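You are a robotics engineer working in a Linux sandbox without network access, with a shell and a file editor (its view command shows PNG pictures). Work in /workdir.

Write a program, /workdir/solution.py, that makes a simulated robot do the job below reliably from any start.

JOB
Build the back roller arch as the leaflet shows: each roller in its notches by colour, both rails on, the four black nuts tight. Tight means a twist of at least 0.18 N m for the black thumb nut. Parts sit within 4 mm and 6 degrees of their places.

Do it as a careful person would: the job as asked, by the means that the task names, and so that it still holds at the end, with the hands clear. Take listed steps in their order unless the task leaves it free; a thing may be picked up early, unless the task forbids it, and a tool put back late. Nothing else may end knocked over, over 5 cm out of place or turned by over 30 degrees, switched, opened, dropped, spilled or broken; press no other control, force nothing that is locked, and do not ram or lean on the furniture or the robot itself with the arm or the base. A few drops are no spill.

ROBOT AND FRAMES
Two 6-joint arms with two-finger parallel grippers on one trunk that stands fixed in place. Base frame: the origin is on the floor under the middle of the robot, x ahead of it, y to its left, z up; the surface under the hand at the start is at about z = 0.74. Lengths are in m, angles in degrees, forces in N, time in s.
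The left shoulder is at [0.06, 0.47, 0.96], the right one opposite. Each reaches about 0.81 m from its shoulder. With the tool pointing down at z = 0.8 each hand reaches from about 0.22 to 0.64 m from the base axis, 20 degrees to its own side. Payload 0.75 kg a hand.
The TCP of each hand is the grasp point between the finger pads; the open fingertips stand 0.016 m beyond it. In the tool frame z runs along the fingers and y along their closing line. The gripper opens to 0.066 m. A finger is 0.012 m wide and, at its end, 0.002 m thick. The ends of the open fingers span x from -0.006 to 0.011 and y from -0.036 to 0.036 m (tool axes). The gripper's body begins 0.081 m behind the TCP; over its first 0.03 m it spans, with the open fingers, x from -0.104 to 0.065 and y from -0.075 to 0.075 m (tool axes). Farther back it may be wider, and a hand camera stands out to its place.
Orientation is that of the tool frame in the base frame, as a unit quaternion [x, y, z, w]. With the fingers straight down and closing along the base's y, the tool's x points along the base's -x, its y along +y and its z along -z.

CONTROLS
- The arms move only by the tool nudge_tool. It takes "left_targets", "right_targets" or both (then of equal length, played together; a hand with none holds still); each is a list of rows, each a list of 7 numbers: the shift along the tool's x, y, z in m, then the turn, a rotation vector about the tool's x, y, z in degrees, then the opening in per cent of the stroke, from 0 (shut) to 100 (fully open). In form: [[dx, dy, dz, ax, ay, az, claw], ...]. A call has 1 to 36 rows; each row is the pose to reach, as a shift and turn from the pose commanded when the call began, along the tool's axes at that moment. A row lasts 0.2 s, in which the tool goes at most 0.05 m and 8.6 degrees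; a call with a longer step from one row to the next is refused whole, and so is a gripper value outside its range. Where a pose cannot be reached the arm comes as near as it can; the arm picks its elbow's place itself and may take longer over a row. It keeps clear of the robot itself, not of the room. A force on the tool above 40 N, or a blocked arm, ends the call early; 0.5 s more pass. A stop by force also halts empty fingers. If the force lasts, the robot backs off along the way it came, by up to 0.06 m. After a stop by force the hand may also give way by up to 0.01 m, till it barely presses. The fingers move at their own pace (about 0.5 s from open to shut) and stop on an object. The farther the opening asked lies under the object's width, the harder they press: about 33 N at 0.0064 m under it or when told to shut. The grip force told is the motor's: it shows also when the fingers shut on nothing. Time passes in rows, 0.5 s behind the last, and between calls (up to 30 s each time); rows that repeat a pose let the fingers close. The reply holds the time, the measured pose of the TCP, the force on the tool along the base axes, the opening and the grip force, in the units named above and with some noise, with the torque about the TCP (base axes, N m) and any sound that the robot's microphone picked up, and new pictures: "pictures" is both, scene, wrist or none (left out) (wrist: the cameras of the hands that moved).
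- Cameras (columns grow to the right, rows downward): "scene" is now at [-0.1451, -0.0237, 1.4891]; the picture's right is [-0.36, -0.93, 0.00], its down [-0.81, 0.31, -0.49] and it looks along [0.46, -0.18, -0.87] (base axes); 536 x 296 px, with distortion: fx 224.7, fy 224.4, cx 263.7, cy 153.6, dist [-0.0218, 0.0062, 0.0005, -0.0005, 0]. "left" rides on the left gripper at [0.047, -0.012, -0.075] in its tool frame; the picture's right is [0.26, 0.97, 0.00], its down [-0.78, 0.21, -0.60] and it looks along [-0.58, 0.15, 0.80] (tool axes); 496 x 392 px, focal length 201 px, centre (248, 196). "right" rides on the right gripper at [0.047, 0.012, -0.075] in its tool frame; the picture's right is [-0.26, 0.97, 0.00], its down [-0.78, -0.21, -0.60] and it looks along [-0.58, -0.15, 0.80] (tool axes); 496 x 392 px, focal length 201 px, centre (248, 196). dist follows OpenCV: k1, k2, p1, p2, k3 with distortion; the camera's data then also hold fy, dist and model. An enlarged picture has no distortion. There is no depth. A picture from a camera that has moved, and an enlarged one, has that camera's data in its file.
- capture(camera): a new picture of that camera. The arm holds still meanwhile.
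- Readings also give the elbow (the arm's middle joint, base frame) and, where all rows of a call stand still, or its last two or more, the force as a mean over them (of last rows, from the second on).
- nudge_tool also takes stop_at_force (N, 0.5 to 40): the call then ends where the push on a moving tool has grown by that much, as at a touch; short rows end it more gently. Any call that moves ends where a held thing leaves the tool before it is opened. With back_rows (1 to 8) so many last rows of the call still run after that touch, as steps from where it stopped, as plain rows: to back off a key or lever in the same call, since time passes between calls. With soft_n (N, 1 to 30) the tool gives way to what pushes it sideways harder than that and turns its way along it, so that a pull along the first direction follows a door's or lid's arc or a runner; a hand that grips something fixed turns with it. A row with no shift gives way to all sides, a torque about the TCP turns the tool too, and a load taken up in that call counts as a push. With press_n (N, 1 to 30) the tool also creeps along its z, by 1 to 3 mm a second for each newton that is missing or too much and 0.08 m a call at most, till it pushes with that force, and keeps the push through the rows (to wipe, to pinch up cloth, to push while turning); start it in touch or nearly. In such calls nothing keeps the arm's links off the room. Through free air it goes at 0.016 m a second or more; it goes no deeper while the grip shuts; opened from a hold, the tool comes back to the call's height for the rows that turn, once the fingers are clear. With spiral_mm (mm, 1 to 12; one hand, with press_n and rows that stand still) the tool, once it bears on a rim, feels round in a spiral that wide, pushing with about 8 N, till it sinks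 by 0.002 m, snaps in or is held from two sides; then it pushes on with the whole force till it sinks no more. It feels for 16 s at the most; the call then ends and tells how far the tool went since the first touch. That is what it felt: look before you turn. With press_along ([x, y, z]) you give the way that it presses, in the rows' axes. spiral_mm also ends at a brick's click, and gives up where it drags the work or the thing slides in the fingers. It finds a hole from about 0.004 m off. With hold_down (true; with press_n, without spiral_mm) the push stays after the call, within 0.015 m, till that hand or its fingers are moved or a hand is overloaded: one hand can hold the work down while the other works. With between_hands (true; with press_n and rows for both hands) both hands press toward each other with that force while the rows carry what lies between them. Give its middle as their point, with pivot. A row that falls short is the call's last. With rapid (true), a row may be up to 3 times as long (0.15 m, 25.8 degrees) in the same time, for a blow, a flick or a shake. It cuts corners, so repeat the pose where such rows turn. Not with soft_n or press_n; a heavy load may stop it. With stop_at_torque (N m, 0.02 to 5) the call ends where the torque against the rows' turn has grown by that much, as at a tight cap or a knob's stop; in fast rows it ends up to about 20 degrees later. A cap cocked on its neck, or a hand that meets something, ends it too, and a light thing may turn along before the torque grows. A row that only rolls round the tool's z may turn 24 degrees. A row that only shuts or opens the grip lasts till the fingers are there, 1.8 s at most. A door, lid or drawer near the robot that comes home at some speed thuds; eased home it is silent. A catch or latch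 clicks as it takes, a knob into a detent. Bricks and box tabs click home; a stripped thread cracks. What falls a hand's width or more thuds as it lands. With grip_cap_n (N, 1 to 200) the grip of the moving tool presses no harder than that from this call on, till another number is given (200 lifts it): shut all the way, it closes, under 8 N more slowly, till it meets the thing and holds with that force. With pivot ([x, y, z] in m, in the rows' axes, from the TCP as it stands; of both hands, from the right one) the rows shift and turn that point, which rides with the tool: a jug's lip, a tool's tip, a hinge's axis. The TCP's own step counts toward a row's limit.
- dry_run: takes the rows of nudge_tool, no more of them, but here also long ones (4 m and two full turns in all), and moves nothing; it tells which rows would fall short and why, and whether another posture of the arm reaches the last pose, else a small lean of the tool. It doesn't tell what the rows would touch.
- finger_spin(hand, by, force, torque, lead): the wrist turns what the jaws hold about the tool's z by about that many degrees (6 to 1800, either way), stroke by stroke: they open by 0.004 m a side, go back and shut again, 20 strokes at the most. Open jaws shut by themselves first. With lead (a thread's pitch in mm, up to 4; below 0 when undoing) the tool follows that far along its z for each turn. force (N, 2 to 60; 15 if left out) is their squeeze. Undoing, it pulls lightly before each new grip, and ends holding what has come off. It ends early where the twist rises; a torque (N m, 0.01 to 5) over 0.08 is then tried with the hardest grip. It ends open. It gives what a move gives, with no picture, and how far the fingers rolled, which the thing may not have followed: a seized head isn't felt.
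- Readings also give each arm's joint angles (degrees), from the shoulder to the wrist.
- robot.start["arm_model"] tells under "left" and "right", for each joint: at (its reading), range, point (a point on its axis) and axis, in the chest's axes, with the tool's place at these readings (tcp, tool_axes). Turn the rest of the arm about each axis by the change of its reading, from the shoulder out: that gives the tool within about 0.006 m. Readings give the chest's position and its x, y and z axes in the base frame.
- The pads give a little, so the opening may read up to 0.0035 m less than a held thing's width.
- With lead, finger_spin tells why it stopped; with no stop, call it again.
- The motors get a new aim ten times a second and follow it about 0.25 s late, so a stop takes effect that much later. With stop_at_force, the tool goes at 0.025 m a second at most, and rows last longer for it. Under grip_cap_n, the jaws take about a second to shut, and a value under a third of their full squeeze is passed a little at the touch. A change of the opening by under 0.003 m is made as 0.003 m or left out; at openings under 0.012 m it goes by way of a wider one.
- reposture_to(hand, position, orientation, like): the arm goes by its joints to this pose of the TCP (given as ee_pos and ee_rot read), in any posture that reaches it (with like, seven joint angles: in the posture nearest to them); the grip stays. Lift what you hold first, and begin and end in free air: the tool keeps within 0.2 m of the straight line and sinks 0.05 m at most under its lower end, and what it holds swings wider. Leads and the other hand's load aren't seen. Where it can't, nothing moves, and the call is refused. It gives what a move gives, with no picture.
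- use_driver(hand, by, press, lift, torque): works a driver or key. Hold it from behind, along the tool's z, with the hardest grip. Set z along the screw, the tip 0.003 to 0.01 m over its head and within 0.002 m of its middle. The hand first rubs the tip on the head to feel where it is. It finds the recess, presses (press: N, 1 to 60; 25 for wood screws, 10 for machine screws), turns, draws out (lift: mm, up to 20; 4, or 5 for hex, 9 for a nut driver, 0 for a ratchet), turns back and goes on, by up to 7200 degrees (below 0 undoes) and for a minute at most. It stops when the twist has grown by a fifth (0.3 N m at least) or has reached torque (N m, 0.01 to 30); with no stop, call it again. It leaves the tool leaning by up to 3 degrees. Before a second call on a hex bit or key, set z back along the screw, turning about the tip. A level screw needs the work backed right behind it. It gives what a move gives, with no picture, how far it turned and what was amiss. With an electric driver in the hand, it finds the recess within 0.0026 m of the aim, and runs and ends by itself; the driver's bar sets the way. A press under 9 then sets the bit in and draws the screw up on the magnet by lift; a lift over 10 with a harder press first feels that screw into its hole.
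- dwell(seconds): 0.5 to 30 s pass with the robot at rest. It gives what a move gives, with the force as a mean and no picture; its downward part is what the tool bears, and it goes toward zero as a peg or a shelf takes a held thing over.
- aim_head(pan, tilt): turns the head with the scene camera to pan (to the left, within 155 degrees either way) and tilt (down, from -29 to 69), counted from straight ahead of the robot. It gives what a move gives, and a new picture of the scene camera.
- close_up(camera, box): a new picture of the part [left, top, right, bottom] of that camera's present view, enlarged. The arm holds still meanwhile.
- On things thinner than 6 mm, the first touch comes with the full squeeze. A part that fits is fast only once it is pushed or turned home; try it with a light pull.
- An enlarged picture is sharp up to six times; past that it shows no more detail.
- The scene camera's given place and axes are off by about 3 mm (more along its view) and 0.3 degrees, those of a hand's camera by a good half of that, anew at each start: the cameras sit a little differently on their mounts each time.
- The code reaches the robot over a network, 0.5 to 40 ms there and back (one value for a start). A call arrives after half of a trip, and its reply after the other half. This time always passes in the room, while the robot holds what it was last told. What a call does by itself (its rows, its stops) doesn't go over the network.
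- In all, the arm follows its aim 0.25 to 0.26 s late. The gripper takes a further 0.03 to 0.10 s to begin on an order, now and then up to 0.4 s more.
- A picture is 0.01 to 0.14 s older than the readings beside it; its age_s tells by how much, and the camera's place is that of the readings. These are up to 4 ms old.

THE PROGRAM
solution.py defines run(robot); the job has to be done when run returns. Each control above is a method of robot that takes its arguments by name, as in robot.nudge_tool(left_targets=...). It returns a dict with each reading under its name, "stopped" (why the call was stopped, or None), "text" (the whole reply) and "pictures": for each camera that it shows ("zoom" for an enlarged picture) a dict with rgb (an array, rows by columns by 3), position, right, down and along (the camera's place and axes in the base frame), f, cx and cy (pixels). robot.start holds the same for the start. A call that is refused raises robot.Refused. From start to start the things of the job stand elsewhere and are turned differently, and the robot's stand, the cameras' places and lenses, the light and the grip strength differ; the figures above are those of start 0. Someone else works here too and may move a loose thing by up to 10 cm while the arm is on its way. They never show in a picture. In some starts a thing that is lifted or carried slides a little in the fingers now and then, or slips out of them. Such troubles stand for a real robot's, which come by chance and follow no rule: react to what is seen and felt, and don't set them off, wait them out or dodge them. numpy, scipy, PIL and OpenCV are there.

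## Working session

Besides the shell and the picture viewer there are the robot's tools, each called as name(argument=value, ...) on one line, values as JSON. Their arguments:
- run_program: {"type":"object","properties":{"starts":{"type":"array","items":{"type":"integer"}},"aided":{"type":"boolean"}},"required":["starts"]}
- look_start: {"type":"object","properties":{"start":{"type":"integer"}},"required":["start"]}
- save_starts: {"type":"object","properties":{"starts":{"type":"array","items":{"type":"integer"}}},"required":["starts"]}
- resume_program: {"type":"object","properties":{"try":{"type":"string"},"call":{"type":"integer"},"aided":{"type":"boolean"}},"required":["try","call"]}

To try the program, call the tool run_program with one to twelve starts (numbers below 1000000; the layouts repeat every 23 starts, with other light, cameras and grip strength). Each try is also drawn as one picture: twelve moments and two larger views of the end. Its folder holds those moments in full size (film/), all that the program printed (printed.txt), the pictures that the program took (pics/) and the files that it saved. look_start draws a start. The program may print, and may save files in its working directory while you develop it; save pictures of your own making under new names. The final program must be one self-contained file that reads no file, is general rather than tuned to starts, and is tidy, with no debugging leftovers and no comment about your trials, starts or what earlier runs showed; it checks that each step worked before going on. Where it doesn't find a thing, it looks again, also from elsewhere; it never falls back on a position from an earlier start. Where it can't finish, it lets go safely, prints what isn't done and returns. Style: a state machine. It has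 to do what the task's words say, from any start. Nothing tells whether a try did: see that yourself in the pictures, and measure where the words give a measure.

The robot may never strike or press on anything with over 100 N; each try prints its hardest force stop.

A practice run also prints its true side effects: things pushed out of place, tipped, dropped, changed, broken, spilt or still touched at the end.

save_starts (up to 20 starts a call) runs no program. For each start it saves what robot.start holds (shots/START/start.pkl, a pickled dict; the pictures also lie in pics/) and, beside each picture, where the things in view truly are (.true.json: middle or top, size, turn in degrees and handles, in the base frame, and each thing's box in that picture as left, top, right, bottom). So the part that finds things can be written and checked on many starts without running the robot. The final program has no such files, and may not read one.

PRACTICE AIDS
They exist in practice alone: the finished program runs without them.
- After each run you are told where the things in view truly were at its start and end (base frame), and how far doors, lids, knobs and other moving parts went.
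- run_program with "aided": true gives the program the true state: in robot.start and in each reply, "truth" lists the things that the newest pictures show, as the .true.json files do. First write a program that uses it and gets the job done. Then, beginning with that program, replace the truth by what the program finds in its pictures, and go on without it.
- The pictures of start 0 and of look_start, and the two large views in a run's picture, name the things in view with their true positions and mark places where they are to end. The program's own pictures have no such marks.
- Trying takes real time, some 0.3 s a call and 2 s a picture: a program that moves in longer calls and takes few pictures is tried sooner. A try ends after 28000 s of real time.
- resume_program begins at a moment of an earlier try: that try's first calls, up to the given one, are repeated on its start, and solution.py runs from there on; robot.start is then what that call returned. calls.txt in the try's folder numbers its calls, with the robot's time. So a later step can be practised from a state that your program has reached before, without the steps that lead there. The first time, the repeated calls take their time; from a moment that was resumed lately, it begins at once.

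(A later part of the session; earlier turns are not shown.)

run_program(starts=[1201,1302,1403,1504,1605,1706,1807,1908,2009,2110,2211,2312])

```text
start 1201: the program ran to its end; ended at 2298 s after 1070 calls; force stops 0; side effects: none; picture: runs/035_start1201/film.png
truly, at the start (base frame, m): roller frame middle [0.599, 0.038, 0.771], turned -100.0 degrees; beige roller middle [0.406, 0.075, 0.768], turned -95.0 degrees; teal roller middle [0.391, -0.092, 0.768], turned -95.0 degrees; black roller middle [0.417, 0.187, 0.768], turned -95.0 degrees; black roller middle [0.396, -0.036, 0.768], turned -95.0 degrees; teal roller middle [0.411, 0.131, 0.768], turned -95.0 degrees; beige roller middle [0.401, 0.019, 0.768], turned -95.0 degrees; curved keeper rail middle [0.496, 0.256, 0.765], turned 0.0 degrees; curved keeper rail middle [0.522, -0.19, 0.765], turned 0.0 degrees; black thumb nut middle [0.358, 0.301, 0.747], turned 148.0 degrees; black thumb nut middle [0.617, 0.311, 0.747], turned 122.0 degrees; black thumb nut middle [0.471, -0.285, 0.747], turned 65.0 degrees; black thumb nut middle [0.582, -0.232, 0.747], turned -50.0 degrees; ribbed roller rest middle [0.404, 0.047, 0.745], turned -95.0 degrees; blue plug middle [0.335, -0.368, 0.747], turned -90.0 degrees; yellow plug middle [0.37, -0.368, 0.747], turned -90.0 degrees
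truly, at the end (base frame, m): roller frame middle [0.487, 0.03, 0.771], turned -91.0 degrees; beige roller middle [0.488, 0.15, 0.767], turned -91.0 degrees; teal roller middle [0.485, -0.042, 0.785], turned -91.0 degrees; black roller middle [0.487, 0.054, 0.793], turned -91.0 degrees; black roller middle [0.488, 0.006, 0.793], turned -91.0 degrees; teal roller middle [0.487, 0.102, 0.784], turned -91.0 degrees; beige roller middle [0.486, -0.09, 0.767], turned -91.0 degrees; curved keeper rail middle [0.543, 0.029, 0.785], turned -91.0 degrees; curved keeper rail middle [0.431, 0.031, 0.785], turned 89.0 degrees; black thumb nut middle [0.434, 0.196, 0.776], turned 1.0 degrees; black thumb nut middle [0.546, 0.194, 0.776], turned 142.0 degrees; black thumb nut middle [0.429, -0.134, 0.776], turned 93.0 degrees; black thumb nut middle [0.541, -0.136, 0.776], turned -22.0 degrees; blue plug middle [0.335, -0.368, 0.747], turned -90.0 degrees; yellow plug middle [0.37, -0.368, 0.747], turned -90.0 degrees; green plug middle [0.405, -0.368, 0.747], turned -90.0 degrees
[1070] The arch is built.
[1070] t 2297.1 cpu 173

start 1302: the program ran to its end; ended at 2234 s after 995 calls; force stops 0; side effects: none; picture: runs/035_start1302/film.png
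truly, at the start (base frame, m): roller frame middle [0.589, -0.019, 0.771], turned 98.0 degrees; beige roller middle [0.388, 0.015, 0.768], turned -95.0 degrees; teal roller middle [0.373, -0.153, 0.768], turned -95.0 degrees; black roller middle [0.398, 0.126, 0.768], turned -95.0 degrees; black roller middle [0.378, -0.097, 0.768], turned -95.0 degrees; teal roller middle [0.393, 0.07, 0.768], turned -95.0 degrees; beige roller middle [0.383, -0.041, 0.768], turned -95.0 degrees; curved keeper rail middle [0.488, 0.196, 0.765], turned 0.0 degrees; curved keeper rail middle [0.505, -0.24, 0.765], turned 0.0 degrees; black thumb nut middle [0.351, 0.241, 0.747], turned 62.0 degrees; black thumb nut middle [0.711, 0.199, 0.747], turned -49.0 degrees; black thumb nut middle [0.515, -0.289, 0.747], turned -179.0 degrees; black thumb nut middle [0.562, -0.306, 0.747], turned -115.0 degrees; ribbed roller rest middle [0.385, -0.013, 0.745], turned -95.0 degrees; blue plug middle [0.335, -0.418, 0.747], turned -90.0 degrees; yellow plug middle [0.37, -0.418, 0.747], turned -90.0 degrees
truly, at the end (base frame, m): roller frame middle [0.476, -0.015, 0.771], turned 88.0 degrees; beige roller middle [0.478, 0.105, 0.767], turned -91.0 degrees; teal roller middle [0.474, -0.087, 0.785], turned -92.0 degrees; black roller middle [0.475, 0.009, 0.793], turned -92.0 degrees; black roller middle [0.477, -0.039, 0.793], turned -92.0 degrees; teal roller middle [0.479, 0.057, 0.784], turned -91.0 degrees; beige roller middle [0.474, -0.135, 0.767], turned -91.0 degrees; curved keeper rail middle [0.42, -0.014, 0.785], turned -92.0 degrees; curved keeper rail middle [0.533, -0.017, 0.785], turned 88.0 degrees; black thumb nut middle [0.424, 0.151, 0.776], turned -54.0 degrees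; black thumb nut middle [0.536, 0.148, 0.776], turned -173.0 degrees; black thumb nut middle [0.415, -0.179, 0.776], turned 93.0 degrees; black thumb nut middle [0.527, -0.182, 0.776], turned -134.0 degrees; blue plug middle [0.335, -0.418, 0.747], turned -90.0 degrees; yellow plug middle [0.37, -0.418, 0.747], turned -90.0 degrees; green plug middle [0.405, -0.418, 0.747], turned -90.0 degrees
[803] Trouble: no way to reach the next place
[995] The arch is built.
[995] t 2232.2 cpu 166

start 1403: the program ran to its end; ended at 2579 s after 1233 calls; force stops 0; side effects: none; picture: runs/035_start1403/film.png
truly, at the start (base frame, m): roller frame middle [0.52, -0.115, 0.771], turned -90.0 degrees; beige roller middle [0.367, -0.099, 0.768], turned -91.0 degrees; teal roller middle [0.364, -0.267, 0.768], turned -91.0 degrees; black roller middle [0.369, 0.013, 0.768], turned -91.0 degrees; black roller middle [0.365, -0.211, 0.768], turned -91.0 degrees; teal roller middle [0.368, -0.043, 0.768], turned -91.0 degrees; beige roller middle [0.366, -0.155, 0.768], turned -91.0 degrees; curved keeper rail middle [0.519, 0.103, 0.765], turned 0.0 degrees; curved keeper rail middle [0.52, -0.376, 0.765], turned 0.0 degrees; black thumb nut middle [0.35, 0.156, 0.747], turned 55.0 degrees; black thumb nut middle [0.471, 0.152, 0.747], turned -51.0 degrees; black thumb nut middle [0.334, -0.442, 0.747], turned -178.0 degrees; black thumb nut middle [0.44, -0.33, 0.747], turned 2.0 degrees; ribbed roller rest middle [0.366, -0.127, 0.745], turned -91.0 degrees; green plug middle [0.405, -0.518, 0.747], turned -90.0 degrees; yellow plug middle [0.37, -0.518, 0.747], turned -90.0 degrees
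truly, at the end (base frame, m): roller frame middle [0.468, -0.108, 0.771], turned -85.0 degrees; beige roller middle [0.458, 0.011, 0.767], turned -85.0 degrees; teal roller middle [0.476, -0.18, 0.784], turned -85.0 degrees; black roller middle [0.467, -0.085, 0.793], turned -85.0 degrees; black roller middle [0.471, -0.132, 0.793], turned -85.0 degrees; teal roller middle [0.463, -0.037, 0.785], turned -85.0 degrees; beige roller middle [0.481, -0.228, 0.767], turned -85.0 degrees; curved keeper rail middle [0.413, -0.113, 0.785], turned -85.0 degrees; curved keeper rail middle [0.524, -0.103, 0.785], turned 95.0 degrees; black thumb nut middle [0.398, 0.052, 0.776], turned 86.0 degrees; black thumb nut middle [0.51, 0.061, 0.776], turned -53.0 degrees; black thumb nut middle [0.427, -0.277, 0.776], turned -119.0 degrees; black thumb nut middle [0.538, -0.268, 0.776], turned 40.0 degrees; blue plug middle [0.335, -0.518, 0.747], turned -90.0 degrees; yellow plug middle [0.37, -0.518, 0.747], turned -90.0 degrees; green plug middle [0.405, -0.518, 0.747], turned -90.0 degrees
[1233] The arch is built.
[1233] t 2577.4 cpu 162

start 1504: the program ran to its end; ended at 2338 s after 1044 calls; force stops 0; side effects: none; picture: runs/035_start1504/film.png
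truly, at the start (base frame, m): roller frame middle [0.617, -0.132, 0.771], turned -90.0 degrees; beige roller middle [0.434, -0.075, 0.768], turned -87.0 degrees; teal roller middle [0.443, -0.242, 0.768], turned -87.0 degrees; black roller middle [0.428, 0.037, 0.768], turned -87.0 degrees; black roller middle [0.44, -0.186, 0.768], turned -87.0 degrees; teal roller middle [0.431, -0.019, 0.768], turned -87.0 degrees; beige roller middle [0.437, -0.131, 0.768], turned -87.0 degrees; curved keeper rail middle [0.561, 0.112, 0.765], turned 1.0 degrees; curved keeper rail middle [0.549, -0.341, 0.765], turned 1.0 degrees; black thumb nut middle [0.488, 0.159, 0.747], turned -107.0 degrees; black thumb nut middle [0.562, 0.164, 0.747], turned 110.0 degrees; black thumb nut middle [0.481, -0.395, 0.747], turned 151.0 degrees; black thumb nut middle [0.651, -0.398, 0.747], turned 140.0 degrees; ribbed roller rest middle [0.435, -0.103, 0.745], turned -87.0 degrees; blue plug middle [0.385, -0.518, 0.747], turned -90.0 degrees; yellow plug middle [0.42, -0.518, 0.747], turned -90.0 degrees
truly, at the end (base frame, m): roller frame middle [0.512, -0.102, 0.771], turned -86.0 degrees; beige roller middle [0.505, 0.017, 0.767], turned -86.0 degrees; teal roller middle [0.517, -0.174, 0.784], turned -86.0 degrees; black roller middle [0.509, -0.079, 0.793], turned -86.0 degrees; black roller middle [0.513, -0.126, 0.793], turned -86.0 degrees; teal roller middle [0.509, -0.03, 0.785], turned -86.0 degrees; beige roller middle [0.523, -0.222, 0.767], turned -86.0 degrees; curved keeper rail middle [0.456, -0.106, 0.785], turned -86.0 degrees; curved keeper rail middle [0.568, -0.098, 0.785], turned 94.0 degrees; black thumb nut middle [0.444, 0.058, 0.776], turned -85.0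 degrees; black thumb nut middle [0.556, 0.067, 0.776], turned 114.0 degrees; black thumb nut middle [0.469, -0.271, 0.776], turned -164.0 degrees; black thumb nut middle [0.581, -0.263, 0.776], turned -165.0 degrees; blue plug middle [0.385, -0.518, 0.747], turned -90.0 degrees; yellow plug middle [0.42, -0.518, 0.747], turned -90.0 degrees; green plug middle [0.455, -0.518, 0.747], turned -90.0 degrees
[122] Trouble: no way to reach the left teal roller
[1044] The arch is built.
[1044] t 2336.8 cpu 162

start 1605: the program ran to its end; ended at 1986 s after 846 calls; force stops 0; side effects: none; picture: runs/035_start1605/film.png
truly, at the start (base frame, m): roller frame middle [0.585, 0.036, 0.771], turned 82.0 degrees; beige roller middle [0.396, 0.066, 0.768], turned -98.0 degrees; teal roller middle [0.373, -0.1, 0.768], turned -98.0 degrees; black roller middle [0.411, 0.177, 0.768], turned -98.0 degrees; black roller middle [0.381, -0.045, 0.768], turned -98.0 degrees; teal roller middle [0.403, 0.121, 0.768], turned -98.0 degrees; beige roller middle [0.388, 0.01, 0.768], turned -98.0 degrees; curved keeper rail middle [0.505, 0.25, 0.765], turned 0.0 degrees; curved keeper rail middle [0.516, -0.189, 0.765], turned -2.0 degrees; black thumb nut middle [0.436, 0.313, 0.747], turned -108.0 degrees; black thumb nut middle [0.518, 0.306, 0.747], turned -49.0 degrees; black thumb nut middle [0.45, -0.267, 0.747], turned -18.0 degrees; black thumb nut middle [0.514, -0.275, 0.747], turned 156.0 degrees; ribbed roller rest middle [0.392, 0.038, 0.745], turned -98.0 degrees; blue plug middle [0.335, -0.368, 0.747], turned -90.0 degrees; yellow plug middle [0.37, -0.368, 0.747], turned -90.0 degrees
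truly, at the end (base frame, m): roller frame middle [0.476, 0.031, 0.771], turned 88.0 degrees; beige roller middle [0.481, 0.151, 0.767], turned -93.0 degrees; teal roller middle [0.474, -0.041, 0.785], turned -93.0 degrees; black roller middle [0.475, 0.055, 0.793], turned -92.0 degrees; black roller middle [0.473, 0.008, 0.793], turned -92.0 degrees; teal roller middle [0.477, 0.103, 0.784], turned -92.0 degrees; beige roller middle [0.471, -0.088, 0.767], turned -92.0 degrees; curved keeper rail middle [0.419, 0.034, 0.785], turned -92.0 degrees; curved keeper rail middle [0.531, 0.029, 0.785], turned 88.0 degrees; black thumb nut middle [0.427, 0.199, 0.776], turned 138.0 degrees; black thumb nut middle [0.539, 0.194, 0.776], turned -26.0 degrees; black thumb nut middle [0.413, -0.131, 0.776], turned 31.0 degrees; black thumb nut middle [0.525, -0.136, 0.776], turned -151.0 degrees; blue plug middle [0.335, -0.368, 0.747], turned -90.0 degrees; yellow plug middle [0.37, -0.368, 0.747], turned -90.0 degrees; green plug middle [0.405, -0.368, 0.747], turned -90.0 degrees
[846] The arch is built.
[846] t 1985.0 cpu 142

start 1706: the program ran to its end; ended at 2339 s after 1042 calls; force stops 0; side effects: none; picture: runs/035_start1706/film.png
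truly, at the start (base frame, m): roller frame middle [0.589, -0.122, 0.771], turned -87.0 degrees; beige roller middle [0.368, -0.088, 0.768], turned -89.0 degrees; teal roller middle [0.37, -0.256, 0.768], turned -89.0 degrees; black roller middle [0.366, 0.024, 0.768], turned -89.0 degrees; black roller middle [0.37, -0.2, 0.768], turned -89.0 degrees; teal roller middle [0.367, -0.032, 0.768], turned -89.0 degrees; beige roller middle [0.369, -0.144, 0.768], turned -89.0 degrees; curved keeper rail middle [0.491, 0.093, 0.765], turned 2.0 degrees; curved keeper rail middle [0.51, -0.353, 0.765], turned 2.0 degrees; black thumb nut middle [0.366, 0.148, 0.747], turned -49.0 degrees; black thumb nut middle [0.655, 0.145, 0.747], turned 37.0 degrees; black thumb nut middle [0.515, -0.431, 0.747], turned -41.0 degrees; black thumb nut middle [0.611, -0.431, 0.747], turned -140.0 degrees; ribbed roller rest middle [0.368, -0.116, 0.745], turned -89.0 degrees
truly, at the end (base frame, m): roller frame middle [0.467, -0.115, 0.771], turned -80.0 degrees; beige roller middle [0.449, 0.003, 0.767], turned -80.0 degrees; teal roller middle [0.48, -0.186, 0.784], turned -80.0 degrees; black roller middle [0.465, -0.091, 0.793], turned -81.0 degrees; black roller middle [0.47, -0.139, 0.793], turned -80.0 degrees; teal roller middle [0.457, -0.045, 0.785], turned -80.0 degrees; beige roller middle [0.488, -0.233, 0.767], turned -81.0 degrees; curved keeper rail middle [0.412, -0.124, 0.785], turned -80.0 degrees; curved keeper rail middle [0.522, -0.106, 0.785], turned 100.0 degrees; black thumb nut middle [0.384, 0.038, 0.776], turned -11.0 degrees; black thumb nut middle [0.495, 0.057, 0.776], turned 64.0 degrees; black thumb nut middle [0.439, -0.287, 0.776], turned -100.0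 degrees; black thumb nut middle [0.55, -0.268, 0.776], turned -97.0 degrees; blue plug middle [0.335, -0.518, 0.747], turned -90.0 degrees; yellow plug middle [0.37, -0.518, 0.747], turned -90.0 degrees; green plug middle [0.405, -0.518, 0.747], turned -90.0 degrees
[1042] The arch is built.
[1042] t 2337.2 cpu 150

start 1807: the program ran to its end; ended at 2099 s after 948 calls; force stops 0; side effects: none; picture: runs/035_start1807/film.png
truly, at the start (base frame, m): roller frame middle [0.576, -0.021, 0.771], turned -80.0 degrees; beige roller middle [0.38, -0.009, 0.768], turned -93.0 degrees; teal roller middle [0.371, -0.177, 0.768], turned -93.0 degrees; black roller middle [0.386, 0.102, 0.768], turned -93.0 degrees; black roller middle [0.374, -0.121, 0.768], turned -93.0 degrees; teal roller middle [0.383, 0.047, 0.768], turned -93.0 degrees; beige roller middle [0.377, -0.065, 0.768], turned -93.0 degrees; curved keeper rail middle [0.536, 0.219, 0.765], turned 0.0 degrees; curved keeper rail middle [0.488, -0.242, 0.765], turned -1.0 degrees; black thumb nut middle [0.412, 0.262, 0.747], turned 166.0 degrees; black thumb nut middle [0.544, 0.264, 0.747], turned -119.0 degrees; black thumb nut middle [0.559, -0.339, 0.747], turned -26.0 degrees; black thumb nut middle [0.4, -0.301, 0.747], turned 161.0 degrees; ribbed roller rest middle [0.378, -0.037, 0.745], turned -93.0 degrees; blue plug middle [0.335, -0.418, 0.747], turned -90.0 degrees; yellow plug middle [0.37, -0.418, 0.747], turned -90.0 degrees
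truly, at the end (base frame, m): roller frame middle [0.469, 0.002, 0.771], turned -93.0 degrees; beige roller middle [0.475, 0.122, 0.767], turned -93.0 degrees; teal roller middle [0.466, -0.07, 0.784], turned -93.0 degrees; black roller middle [0.469, 0.026, 0.793], turned -92.0 degrees; black roller middle [0.467, -0.022, 0.793], turned -93.0 degrees; teal roller middle [0.472, 0.073, 0.784], turned -92.0 degrees; beige roller middle [0.465, -0.118, 0.767], turned -92.0 degrees; curved keeper rail middle [0.412, 0.004, 0.785], turned -93.0 degrees; curved keeper rail middle [0.524, -0.001, 0.785], turned 87.0 degrees; black thumb nut middle [0.42, 0.169, 0.776], turned 55.0 degrees; black thumb nut middle [0.532, 0.164, 0.776], turned -103.0 degrees; black thumb nut middle [0.517, -0.166, 0.776], turned 12.0 degrees; black thumb nut middle [0.406, -0.161, 0.776], turned -159.0 degrees; blue plug middle [0.335, -0.418, 0.747], turned -90.0 degrees; yellow plug middle [0.37, -0.418, 0.747], turned -90.0 degrees; green plug middle [0.405, -0.418, 0.747], turned -90.0 degrees
[948] The arch is built.
[948] t 2097.6 cpu 149

start 1908: the program ran to its end; ended at 2146 s after 939 calls; force stops 0; side effects: none; picture: runs/035_start1908/film.png
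truly, at the start (base frame, m): roller frame middle [0.557, -0.127, 0.771], turned -100.0 degrees; beige roller middle [0.372, -0.068, 0.768], turned -90.0 degrees; teal roller middle [0.37, -0.236, 0.768], turned -90.0 degrees; black roller middle [0.373, 0.044, 0.768], turned -90.0 degrees; black roller middle [0.371, -0.18, 0.768], turned -90.0 degrees; teal roller middle [0.372, -0.012, 0.768], turned -90.0 degrees; beige roller middle [0.371, -0.124, 0.768], turned -90.0 degrees; curved keeper rail middle [0.505, 0.1, 0.765], turned 0.0 degrees; curved keeper rail middle [0.499, -0.356, 0.765], turned -2.0 degrees; black thumb nut middle [0.403, 0.158, 0.747], turned 133.0 degrees; black thumb nut middle [0.613, 0.159, 0.747], turned -73.0 degrees; black thumb nut middle [0.439, -0.416, 0.747], turned 51.0 degrees; black thumb nut middle [0.552, -0.436, 0.747], turned 91.0 degrees; ribbed roller rest middle [0.372, -0.096, 0.745], turned -90.0 degrees; yellow plug middle [0.37, -0.518, 0.747], turned -90.0 degrees; blue plug middle [0.335, -0.518, 0.747], turned -90.0 degrees
truly, at the end (base frame, m): roller frame middle [0.476, -0.106, 0.771], turned -85.0 degrees; beige roller middle [0.467, 0.014, 0.767], turned -85.0 degrees; teal roller middle [0.484, -0.177, 0.784], turned -85.0 degrees; black roller middle [0.474, -0.082, 0.793], turned -85.0 degrees; black roller middle [0.477, -0.129, 0.793], turned -85.0 degrees; teal roller middle [0.47, -0.034, 0.785], turned -85.0 degrees; beige roller middle [0.487, -0.225, 0.767], turned -85.0 degrees; curved keeper rail middle [0.42, -0.11, 0.785], turned -85.0 degrees; curved keeper rail middle [0.532, -0.101, 0.785], turned 95.0 degrees; black thumb nut middle [0.406, 0.054, 0.776], turned 162.0 degrees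; black thumb nut middle [0.517, 0.064, 0.776], turned -48.0 degrees; black thumb nut middle [0.434, -0.275, 0.776], turned 98.0 degrees; black thumb nut middle [0.546, -0.265, 0.776], turned 12.0 degrees; blue plug middle [0.335, -0.518, 0.747], turned -90.0 degrees; yellow plug middle [0.37, -0.518, 0.747], turned -90.0 degrees; green plug middle [0.405, -0.518, 0.747], turned -90.0 degrees
[939] The arch is built.
[939] t 2145.0 cpu 152

start 2009: the program ran to its end; ended at 2214 s after 993 calls; force stops 0; side effects: none; picture: runs/035_start2009/film.png
truly, at the start (base frame, m): roller frame middle [0.563, -0.124, 0.771], turned -82.0 degrees; beige roller middle [0.357, -0.072, 0.768], turned -89.0 degrees; teal roller middle [0.36, -0.24, 0.768], turned -89.0 degrees; black roller middle [0.356, 0.04, 0.768], turned -89.0 degrees; black roller middle [0.359, -0.184, 0.768], turned -89.0 degrees; teal roller middle [0.357, -0.016, 0.768], turned -89.0 degrees; beige roller middle [0.358, -0.128, 0.768], turned -89.0 degrees; curved keeper rail middle [0.51, 0.102, 0.765], turned 0.0 degrees; curved keeper rail middle [0.488, -0.334, 0.765], turned 0.0 degrees; black thumb nut middle [0.409, 0.166, 0.747], turned -96.0 degrees; black thumb nut middle [0.47, 0.142, 0.747], turned 3.0 degrees; black thumb nut middle [0.495, -0.423, 0.747], turned 83.0 degrees; black thumb nut middle [0.653, -0.412, 0.747], turned 175.0 degrees; ribbed roller rest middle [0.358, -0.1, 0.745], turned -89.0 degrees; yellow plug middle [0.37, -0.518, 0.747], turned -90.0 degrees; blue plug middle [0.335, -0.518, 0.747], turned -90.0 degrees
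truly, at the end (base frame, m): roller frame middle [0.446, -0.107, 0.771], turned -81.0 degrees; beige roller middle [0.425, 0.011, 0.767], turned -81.0 degrees; teal roller middle [0.458, -0.178, 0.784], turned -81.0 degrees; black roller middle [0.442, -0.084, 0.793], turned -81.0 degrees; black roller middle [0.45, -0.131, 0.793], turned -81.0 degrees; teal roller middle [0.435, -0.036, 0.785], turned -81.0 degrees; beige roller middle [0.466, -0.225, 0.767], turned -81.0 degrees; curved keeper rail middle [0.39, -0.116, 0.785], turned -81.0 degrees; curved keeper rail middle [0.502, -0.098, 0.785], turned 99.0 degrees; black thumb nut middle [0.364, 0.047, 0.776], turned 160.0 degrees; black thumb nut middle [0.475, 0.065, 0.776], turned 35.0 degrees; black thumb nut middle [0.417, -0.279, 0.776], turned 138.0 degrees; black thumb nut middle [0.528, -0.261, 0.776], turned 102.0 degrees; blue plug middle [0.335, -0.518, 0.747], turned -90.0 degrees; yellow plug middle [0.37, -0.518, 0.747], turned -90.0 degrees; green plug middle [0.405, -0.518, 0.747], turned -90.0 degrees
[51] Trouble: stopped in row 7 (right hand): the held thing left the tool; the commanded pose is now the measured one
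[993] The arch is built.
[993] t 2212.8 cpu 169

start 2110: the program ran to its end; ended at 2257 s after 1015 calls; force stops 0; side effects: none; picture: runs/035_start2110/film.png
truly, at the start (base frame, m): roller frame middle [0.609, 0.081, 0.771], turned -86.0 degrees; beige roller middle [0.438, 0.124, 0.768], turned -93.0 degrees; teal roller middle [0.43, -0.043, 0.768], turned -93.0 degrees; black roller middle [0.443, 0.236, 0.768], turned -93.0 degrees; black roller middle [0.432, 0.013, 0.768], turned -93.0 degrees; teal roller middle [0.44, 0.18, 0.768], turned -93.0 degrees; beige roller middle [0.435, 0.069, 0.768], turned -93.0 degrees; curved keeper rail middle [0.556, 0.319, 0.765], turned -1.0 degrees; curved keeper rail middle [0.607, -0.148, 0.765], turned -4.0 degrees; black thumb nut middle [0.606, 0.37, 0.747], turned 24.0 degrees; black thumb nut middle [0.679, 0.362, 0.747], turned -88.0 degrees; black thumb nut middle [0.447, -0.206, 0.747], turned 62.0 degrees; black thumb nut middle [0.725, -0.235, 0.747], turned -85.0 degrees; ribbed roller rest middle [0.436, 0.097, 0.745], turned -93.0 degrees; blue plug middle [0.385, -0.318, 0.747], turned -90.0 degrees; yellow plug middle [0.42, -0.318, 0.747], turned -90.0 degrees
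truly, at the end (base frame, m): roller frame middle [0.518, 0.075, 0.771], turned -90.0 degrees; beige roller middle [0.518, 0.195, 0.767], turned -90.0 degrees; teal roller middle [0.52, 0.004, 0.785], turned -90.0 degrees; black roller middle [0.518, 0.099, 0.793], turned -90.0 degrees; black roller middle [0.519, 0.051, 0.793], turned -90.0 degrees; teal roller middle [0.516, 0.147, 0.785], turned -90.0 degrees; beige roller middle [0.52, -0.045, 0.767], turned -89.0 degrees; curved keeper rail middle [0.574, 0.076, 0.785], turned -90.0 degrees; curved keeper rail middle [0.463, 0.075, 0.785], turned 90.0 degrees; black thumb nut middle [0.461, 0.24, 0.776], turned -76.0 degrees; black thumb nut middle [0.573, 0.241, 0.776], turned -70.0 degrees; black thumb nut middle [0.464, -0.09, 0.776], turned 119.0 degrees; black thumb nut middle [0.576, -0.089, 0.776], turned -35.0 degrees; blue plug middle [0.385, -0.318, 0.747], turned -90.0 degrees; yellow plug middle [0.42, -0.318, 0.747], turned -90.0 degrees; green plug middle [0.455, -0.318, 0.747], turned -90.0 degrees
[1015] The arch is built.
[1015] t 2255.1 cpu 173

start 2211: the program ran to its end; ended at 2072 s after 908 calls; force stops 0; side effects: none; picture: runs/035_start2211/film.png
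truly, at the start (base frame, m): roller frame middle [0.555, -0.006, 0.771], turned -88.0 degrees; beige roller middle [0.397, 0.03, 0.768], turned -91.0 degrees; teal roller middle [0.394, -0.138, 0.768], turned -91.0 degrees; black roller middle [0.399, 0.142, 0.768], turned -91.0 degrees; black roller middle [0.395, -0.082, 0.768], turned -91.0 degrees; teal roller middle [0.398, 0.086, 0.768], turned -91.0 degrees; beige roller middle [0.396, -0.026, 0.768], turned -91.0 degrees; curved keeper rail middle [0.514, 0.205, 0.765], turned -1.0 degrees; curved keeper rail middle [0.483, -0.218, 0.765], turned 0.0 degrees; black thumb nut middle [0.496, 0.257, 0.747], turned 113.0 degrees; black thumb nut middle [0.608, 0.25, 0.747], turned 99.0 degrees; black thumb nut middle [0.464, -0.294, 0.747], turned -173.0 degrees; black thumb nut middle [0.649, -0.263, 0.747], turned 144.0 degrees; ribbed roller rest middle [0.397, 0.002, 0.745], turned -91.0 degrees; blue plug middle [0.335, -0.418, 0.747], turned -90.0 degrees; yellow plug middle [0.37, -0.418, 0.747], turned -90.0 degrees
truly, at the end (base frame, m): roller frame middle [0.481, -0.015, 0.771], turned -90.0 degrees; beige roller middle [0.481, 0.105, 0.767], turned -90.0 degrees; teal roller middle [0.482, -0.087, 0.784], turned -90.0 degrees; black roller middle [0.481, 0.009, 0.793], turned -90.0 degrees; black roller middle [0.482, -0.039, 0.793], turned -90.0 degrees; teal roller middle [0.48, 0.056, 0.785], turned -90.0 degrees; beige roller middle [0.483, -0.135, 0.767], turned -90.0 degrees; curved keeper rail middle [0.537, -0.015, 0.785], turned -90.0 degrees; curved keeper rail middle [0.424, -0.016, 0.785], turned 90.0 degrees; black thumb nut middle [0.424, 0.149, 0.776], turned 1.0 degrees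; black thumb nut middle [0.536, 0.15, 0.776], turned 2.0 degrees; black thumb nut middle [0.425, -0.181, 0.776], turned -132.0 degrees; black thumb nut middle [0.537, -0.18, 0.776], turned 176.0 degrees; blue plug middle [0.335, -0.418, 0.747], turned -90.0 degrees; yellow plug middle [0.37, -0.418, 0.747], turned -90.0 degrees; green plug middle [0.405, -0.418, 0.747], turned -90.0 degrees
[908] The arch is built.
[908] t 2070.6 cpu 143

start 2312: the program ran to its end; ended at 2130 s after 945 calls; force stops 0; side effects: none; picture: runs/035_start2312/film.png
truly, at the start (base frame, m): roller frame middle [0.55, -0.128, 0.771], turned -92.0 degrees; beige roller middle [0.375, -0.084, 0.768], turned -83.0 degrees; teal roller middle [0.394, -0.25, 0.768], turned -83.0 degrees; black roller middle [0.361, 0.028, 0.768], turned -83.0 degrees; black roller middle [0.388, -0.195, 0.768], turned -83.0 degrees; teal roller middle [0.368, -0.028, 0.768], turned -83.0 degrees; beige roller middle [0.381, -0.139, 0.768], turned -83.0 degrees; curved keeper rail middle [0.492, 0.098, 0.765], turned 2.0 degrees; curved keeper rail middle [0.495, -0.348, 0.765], turned 3.0 degrees; black thumb nut middle [0.443, 0.154, 0.747], turned -37.0 degrees; black thumb nut middle [0.566, 0.172, 0.747], turned -97.0 degrees; black thumb nut middle [0.402, -0.407, 0.747], turned 119.0 degrees; black thumb nut middle [0.538, -0.424, 0.747], turned 69.0 degrees; ribbed roller rest middle [0.378, -0.111, 0.745], turned -83.0 degrees; yellow plug middle [0.37, -0.518, 0.747], turned -90.0 degrees; blue plug middle [0.335, -0.518, 0.747], turned -90.0 degrees
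truly, at the end (base frame, m): roller frame middle [0.481, -0.114, 0.771], turned -80.0 degrees; beige roller middle [0.461, 0.003, 0.767], turned -80.0 degrees; teal roller middle [0.496, -0.185, 0.784], turned -80.0 degrees; black roller middle [0.478, -0.091, 0.793], turned -80.0 degrees; black roller middle [0.485, -0.139, 0.793], turned -80.0 degrees; teal roller middle [0.468, -0.044, 0.784], turned -80.0 degrees; beige roller middle [0.504, -0.233, 0.767], turned -80.0 degrees; curved keeper rail middle [0.426, -0.125, 0.785], turned -80.0 degrees; curved keeper rail middle [0.536, -0.104, 0.785], turned 100.0 degrees; black thumb nut middle [0.397, 0.038, 0.776], turned -6.0 degrees; black thumb nut middle [0.507, 0.058, 0.776], turned -81.0 degrees; black thumb nut middle [0.456, -0.287, 0.776], turned 48.0 degrees; black thumb nut middle [0.566, -0.267, 0.776], turned 121.0 degrees; blue plug middle [0.335, -0.518, 0.747], turned -90.0 degrees; yellow plug middle [0.37, -0.518, 0.747], turned -90.0 degrees; green plug middle [0.405, -0.518, 0.747], turned -90.0 degrees
[945] The arch is built.
[945] t 2129.1 cpu 151
```

```bash
cd /workdir; ls runs/035_start1201; cat dev/q12.py dev/d.sh; grep -n "Trouble" -B12 -A8 runs/035_start1504/dbg.txt | cut -c1-200
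```

```text
calls.txt
dbg.txt
film
film.png
log.pkl
notes.pkl
pics
printed.txt
solution.py
import glob,pickle,re,sys,numpy as np
for d in sorted(sum([glob.glob('../runs/%s*'%a) for a in sys.argv[1:]],[])):
    L=pickle.load(open(d+'/log.pkl','rb'));out=[];side=None
    for l in open(d+'/dbg.txt'):
        m=re.match(r'\[(\d+) t\d+\] stroke (\w+) ([\d.]+)',l)
        if m: side,p=m[2],float(m[3])
        m=re.match(r'\[(\d+) t\d+\] tighten \[(.*)\]',l)
        if m:
            n=int(m[1]);v=np.array(m[2].split(),float);k=len(v)
            if v.max()<10: continue
            F=np.mean([L[i][2][side+'_finger_force'] for i in range(n-k+1,n+1)]);g=[L[i][2][side+'_finger_gap']*1000 for i in range(n-k+1,n+1)]
            out.append(f'{side[0]}{p:.0f} F{F:.0f} g{min(g):.1f}-{max(g):.1f} '+(f'CAM mean{v[2:].mean():.0f} pk{np.convolve(v,[1/3]*3,"valid").max():.0f}' if k>=18 else 'ok'))
    print(d[8:],' | '.join(out))
#!/bin/bash
# d.sh run from to
awk -v a=$2 -v b=$3 '{n=substr($1,2)+0; if(n>=a&&n<=b) print}' /workdir/runs/$1/dbg.txt | sed 's/  */ /g; s/Skill\.//; s/\[ /[/g' | cut -c1-${4:-190}
39-[87 t167] Skill.sight teal roller [0.86 0.81]
40-[92 t175] Skill.pick teal roller right 20.30 [ 444.83 -241.99  769.12]
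41-[94 t178] Skill.follow_held [0.86 0.76] in hand [-0.1   0.06 -2.45] d [-0.1  0.2 -1.  -0.  -0.1 -0.1] miss [-60.5 135.6  33.9 -59.3 135.6  33.4]
42-[96 t182] Skill.follow_held [0.85 0.88] in hand [-0.08  0.09 -1.61] d [-0.   0.1 -0.8 -2.4 -0.1 -0.1] miss [-0.3  0.  48.5  0.1  0.1 43.7]
43-[101 t190] Skill.follow_held [0.86 0.87] in hand [-0.08  0.1  -1.57] d [-0.  0. -0.  0. -0.  0.] miss [-0.   0.5 19.7  0.   0.5 19.7]
44-[103 t193] Skill.follow_held [0.86 0.89] in hand [ 0.55  0.1  -2.47] d [ 0.  -0.7  0.8 -0.1 -0.  -0. ] miss [-0.4  1.8  1.5 -0.5  1.8  1.4]
45-[107 t200] SEATED right teal roller [0.86 0.89] [-0.6  1.5  1.   0.1 -0.   0.1]
46-[107 t200] Skill.plan left teal roller left cost 6.54 grip 3 lean 14 44 
47-[111 t216] Skill.sight teal roller [0.8  0.83]
48-[113 t220] Skill.sight teal roller [0.84 0.78]
49-[120 t231] Skill.pick teal roller left 20.50 [432.76 -18.47 770.15]
50-[122 t234] Skill.follow_held [0.83 0.83] in hand [ 2.2   0.02 -1.07] d [-0.2 -2.3 -1.   4.4  0.1  0.6] miss [ 20.  141.2  29.9  21.8 141.4  36.7]
51:[122 t234] PRINT Trouble: no way to reach the left teal roller
52-[131 t258] finds 131 teal roller [(0.76, [424, -19, 779], 3), (0.76, [430, -19, 771], 2), (0.75, [418, -19, 787], 4), (0.63, [402, -20, 807], 101)]
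53-[132 t258] finds 132 teal roller [(0.83, [430, -20, 772], 1), (0.83, [424, -19, 779], 2), (0.79, [414, -19, 792], 4), (0.61, [403, -18, 804], 100)]
54-[133 t258] finds 133 teal roller [(0.84, [424, -19, 779], 2), (0.83, [429, -19, 772], 1), (0.81, [419, -19, 786], 3), (0.59, [392, -21, 788], 125)]
55-[133 t258] Bench.look_from_head missing ['teal roller']
56-[136 t271] finds 136 teal roller [(0.84, [431, -21, 771], 1), (0.82, [431, -21, 770], 1), (0.82, [431, -21, 770], 2), (0.52, [395, -42, 804], 57)]
57-[139 t276] Bench.inspect teal roller [424.48 -19.2  778.68] True [430. -20. 771.   0.   1.  93.] tilt 1
58-[139 t276] Skill.plan left teal roller left cost 6.91 grip 5 lean 21 38 
59-[142 t292] Skill.sight teal roller [0.79 0.79]
```

```bash
cd /workdir; grep -n "Trouble" -B8 -A22 runs/035_start2009/dbg.txt | cut -c1-200; cat dev/p2_shapes.py | sed -n 60,175p
```

```text
16-[41 t81] Skill.sight frame [0.76 0.76]
17-[41 t81] FrameShift.work [ 504.67 -110.14  740.12    0.     -0.01   89.56]
18-[41 t81] FrameShift.best_place [ 504.67 -110.14  740.12    0.     -0.01   89.56] None
19-[41 t81] Skill.plan right black roller right cost 1.01 grip 0 lean 1 1 
20-[43 t88] Skill.sight black roller [0.88 0.76]
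21-[45 t91] Skill.sight black roller [0.85 0.74]
22-[50 t99] Skill.pick black roller right 22.10 [ 363.76 -179.97  767.9 ]
23-[51 t101]    !! stopped 51 stopped in row 7 (right hand): the held thing left the tool; the commanded pose is now the measured one
24:[51 t101] PRINT Trouble: stopped in row 7 (right hand): the held thing left the tool; the commanded pose is now the measured one
25-[57 t112] finds 57 black roller [(0.78, [364, -180, 772], 3), (0.78, [357, -177, 782], 4), (0.74, [348, -174, 795], 5), (0.68, [338, -170, 810], 64)]
26-[58 t112] finds 58 black roller [(0.77, [366, -180, 769], 0), (0.77, [359, -178, 778], 1), (0.75, [354, -176, 786], 2), (0.72, [351, -174, 791], 3)]
27-[59 t112] finds 59 black roller [(0.8, [359, -178, 779], 1), (0.79, [366, -180, 769], 1), (0.77, [351, -175, 790], 3), (0.74, [345, -173, 799], 3)]
28-[59 t112] Bench.look_from_head missing ['black roller']
29-[62 t124] finds 62 black roller [(0.72, [364, -181, 772], 2), (0.72, [365, -181, 771], 2), (0.72, [367, -178, 767], 0), (0.62, [363, -183, 775], 8)]
30-[65 t129] Bench.inspect black roller [ 358.72 -177.56  779.01] True [ 363. -180.  771.   -1.    1.  -89.] tilt 1
31-[65 t129] FrameShift.best_place [ 506.71 -110.47  740.31   -0.08   -0.07   89.54] [ 498.71 -104.47  740.      0.      0.     89.54]
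32-[65 t129] FrameShift.best_place [ 506.71 -110.47  740.31   -0.08   -0.07   89.54] [ 498.71 -104.47  740.      0.      0.     89.54]
33-[67 t138] Skill.sight frame [0.81 0.81]
34-[69 t141] Skill.sight frame [0.79 0.79]
35-[73 t148] Skill.pick frame right 15.70 [ 506.56 -110.6   740.39]
36-[75 t149] Skill.follow_held [0.84 0.86] in hand [  0.68 -55.92  52.62] d [ 0.1  0.1  0.4  0.2 -0.1 -0.1] miss [0.]
37-[80 t157] Skill.sight frame [0.74 0.75]
38-[80 t157] FrameShift.work [ 503.05 -109.55  740.07   -0.08   -0.03   88.93]
39-[80 t157] Skill.plan right black roller right cost 1.17 grip 1 lean 5 6 
40-[82 t164] Skill.sight black roller [0.89 0.71]
41-[84 t168] Skill.sight black roller [0.85 0.76]
42-[88 t174] Skill.pick black roller right 21.20 [ 366.09 -179.3   768.61]
43-[90 t177] Skill.follow_held [0.91 0.79] in hand [-0.6  -0.1  -2.05] d [ 0.1  1.3 -0.8 -2.   0.2 -0.5] miss [-48.5 133.   25.  -46.  133.1  21.1]
44-[92 t181] Skill.follow_held [0.86 0.78] in hand [-0.93 -0.17 -1.56] d [ 0.1  0.4 -0.5  0.3  0.1 -0. ] miss [-0.6 -1.  46.2 -0.1 -1.  47.3]
45-[95 t185] Skill.follow_held [0.88 0.76] in hand [-0.91 -0.18 -1.54] d [ 0.  0. -0.  0.  0. -0.] miss [-0.4 -0.  20.1 -0.  -0.  20.1]
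46-[97 t188] Skill.follow_held [0.89 0.7 ] in hand [-0.98 -0.17 -1.37] d [-0.   0.1 -0.2  0.1 -0.  -0. ] miss [-0.1 -0.3  3.  -0.2 -0.3  3.6]
    edge = line((start, v, 0), (end, v, 0), count)
    edge[:, 2] = base + arc(edge[:, 0])
    edge[:, 5] = arc(edge[:, 0] + 0.5) - arc(edge[:, 0] - 0.5)
    return edge


class Shape:
    """Edges to fit, convex solids that hide things, and spots that show the part's colour."""
    REST_Z, WEIGHT, AXIS = TABLE_Z, 0.0, 0
    TUMBLES = [(0, 0, 0, 0)]  # ways to lie after a fall: roll, pitch and their deviations, in degrees

    def __init__(self, solids, spots=()):
        faces = [np.unique(np.round(body.equations, 6), axis=0) for body in solids]
        self.faces, self.firsts = np.vstack(faces), np.cumsum([0] + [len(some) for some in faces[:-1]])
        self.hulls = [body.points[body.vertices] for body in solids]
        self.corners, self.spots = np.vstack(self.hulls), np.array(spots) * MM

    def skin(self):
        """Points of the coloured solids, each with a direction in which it stands out farthest."""
        hulls = [hull for hull in self.hulls if np.ptp(hull, axis=0).min() > 8 * MM]
        ways = unit(RANDOM.normal(size=(len(hulls), 200, 3)))
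        points = np.vstack([hull[(some @ hull.T).argmax(1)] for hull, some in zip(hulls, ways)])
        ways = ways.reshape(-1, 3)
        free = np.flatnonzero(self.depths(points + 5 * MM * ways) < -3 * MM)
        some = RANDOM.permutation(free)[:160]
        return points[some], ways[some]

    def hides(self, eye, points, grown):
        """Which of the points (own axes) lie behind or within the solids, grown by so much."""
        at_eye = self.faces @ np.r_[eye, 1] - grown
        change = (points - eye) @ self.faces[:, :3].T
        crossing = -at_eye / np.where(np.abs(change) < 1e-12, 1e-12, change)
        enters = np.maximum.reduceat(np.where(change < -1e-12, crossing, 0), self.firsts, axis=1)
        leaves = np.minimum.reduceat(np.where(change < -1e-12, 1, crossing), self.firsts, axis=1)
        return (np.maximum(enters, 0) < np.minimum(leaves, 1)).any(1)

    def depths(self, points):
        """How deep the points (own axes) lie within the solids; below zero outside, down to -0.02."""
        near = ((points > self.corners.min(0) - 0.02) & (points < self.corners.max(0) + 0.02)).all(1)
        out = np.full(len(points), -0.02)
        heights = points[near] @ self.faces[:, :3].T + self.faces[:, 3]
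        out[near] = np.maximum(-np.maximum.reduceat(heights, self.firsts, axis=1).min(1), -0.02)
        return out

    def differs(self, a, b):
        """Whether two poses are told apart, given that the part looks the same after a half turn about its z."""
        alike = np.abs(np.diag(inv(a) @ b))[self.AXIS] > 0.9 and a[:3, 2] @ b[:3, 2] > 0.7
        return apart(a, b) > 0.015 or not alike


class Frame(Shape):
    """x runs along the arch, y across it; the origin is on the table."""
    LENGTH, OUTER, INNER, FOOT, FLAT, BAR, BAR_TOP = 180.0, 64.0, 48.2, 2.8, 20.2, 150.0, 17.0
    NOTCHES, NOTCH_HALF = ((24.0, 49.7), (72.0, 41.1), (120.0, 23.7)), 4.8
    STUD, STUD_RADIUS, STUD_TOP = (165.1, 56.0), 2.9, 41.1

    def __init__(self):
        half, sides = self.NOTCH_HALF, (self.INNER, self.OUTER)
        cuts = [u + k * half for u, _ in self.NOTCHES for k in (-1, 1)]
        teeth = list(zip([0] + cuts[1::2], cuts[::2] + [148.4])) + [(148.4, self.LENGTH)]
        edges = [arc_edge(a, b, v, self.FLAT, int((b - a) / 6) + 1) for v in sides for a, b in teeth]
        for (u, floor), k in itertools.product(self.NOTCHES, (-half, half)):
            lip = self.FLAT + arc(u + k)
            edges += [line((u + k, v, floor), (u + k, v, lip - 1), 2) for v in sides]
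            edges += [line((u + k, self.INNER, lip), (u + k, self.OUTER, lip), 3)]
        edges += [line((u - half, v, floor), (u + half, v, floor), 2) for u, floor in self.NOTCHES for v in sides]
        end = self.LENGTH
        edges += [line((0, self.OUTER, self.FOOT), (end, self.OUTER, self.FOOT), 16),
                  line((0, self.INNER, self.FOOT), (self.BAR, self.INNER, self.FOOT), 12),
                  line((end, self.INNER, self.FLAT), (end, self.OUTER, self.FLAT), 4),
                  line((end, self.OUTER, self.FOOT), (end, self.OUTER, self.FLAT), 4)]
        edges += [line((u, 0, z), (u, self.INNER, z), 7) for u in (self.BAR, end) for z in (self.FOOT, self.BAR_TOP)]
        edges += [ring((*self.STUD, self.STUD_TOP), (0, 0, 1), self.STUD_RADIUS, 10)]
        self.fixed = fourfold(edges)
        self.studs = [(u * self.STUD[0], v * self.STUD[1]) for u in (1, -1) for v in (1, -1)]
        solids = [rod((*stud, self.FLAT), (*stud, self.STUD_TOP - 0.5), 2.3) for stud in self.studs]
        for k in (1, -1):
            solids += [box((k * self.BAR, k * end), (-self.INNER, self.INNER), (self.FOOT, self.BAR_TOP))]
            for wall in np.outer((1, -1), sides):
                solids += [solid([(k * u, v, z) for u in (a - 1e-3, (a + b) / 2, b) for v in wall
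                                  for z in (self.FOOT, self.FLAT + arc(u))]) for a, b in teeth]
                solids += [box((k * (u - half), k * (u + half)), wall, (self.FOOT, floor))
                           for u, floor in self.NOTCHES]
        stations = (-170, -140, -96, -48, 0, 48, 96, 140, 170)
        spots = [(u, v, z) for u in stations for v in (-56, 56) for z in (9, 15 + arc(u))]
        spots += [(u, v, 10) for u in (-165, 165) for v in (-30, 0, 30)]
        super().__init__(solids, spots)

    def edges(self, eye):
        return np.vstack([self.fixed] + [flanks((*stud, self.FLAT), (*stud, self.STUD_TOP - 1), self.STUD_RADIUS, eye, 6)
                                         for stud in self.studs])


class Roller(Shape):
    """y runs along the axle; the origin is in the waist."""
    BALL, BALL_AT, WAIST, AXLE, END = 21.8, 26.0, 10.0, 3.9, 62.0
    REST_Z, WEIGHT, AXIS = TABLE_Z + 0.026, 0.4, 1
    TUMBLES = [(0, 0, 5, 0), (0, 0, 35, 0)]

    def __init__(self):
        slices = np.linspace(-1.25, 1.25, 6)
        ball = np.vstack([ring((0, self.BALL * np.sin(a), 0), (0, 1, 0), self.BALL * np.cos(a), 12)[:, :3]
                          for a in slices])
        solids = [solid(ball + (0, k * self.BALL_AT, 0)) for k in (1, -1)]
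        solids += [rod((0, -10, 0), (0, 10, 0), self.WAIST), rod((0, -61, 0), (0, 61, 0), 3.3)]
        spots = [(x, y, 0) for x in (-12, 0, 12) for y in (-36, -26, -16, 16, 26, 36)] + [(0, 0, 3)] * 4
        super().__init__(solids, spots)

    def edges(self, eye):
        edges = [flanks((0, -6, 0), (0, 6, 0), self.WAIST, eye, 4)]
        for k in (1, -1):
            edges += [horizon(np.array([0, k * self.BALL_AT, 0]), self.BALL, eye, 40),
                      flanks((0, k * 47, 0), (0, k * (self.END - 1), 0), self.AXLE, eye, 6),
                      ring((0, k * self.END, 0), (0, 1, 0), 0.85 * self.AXLE, 8)]
        return np.vstack(edges)
```

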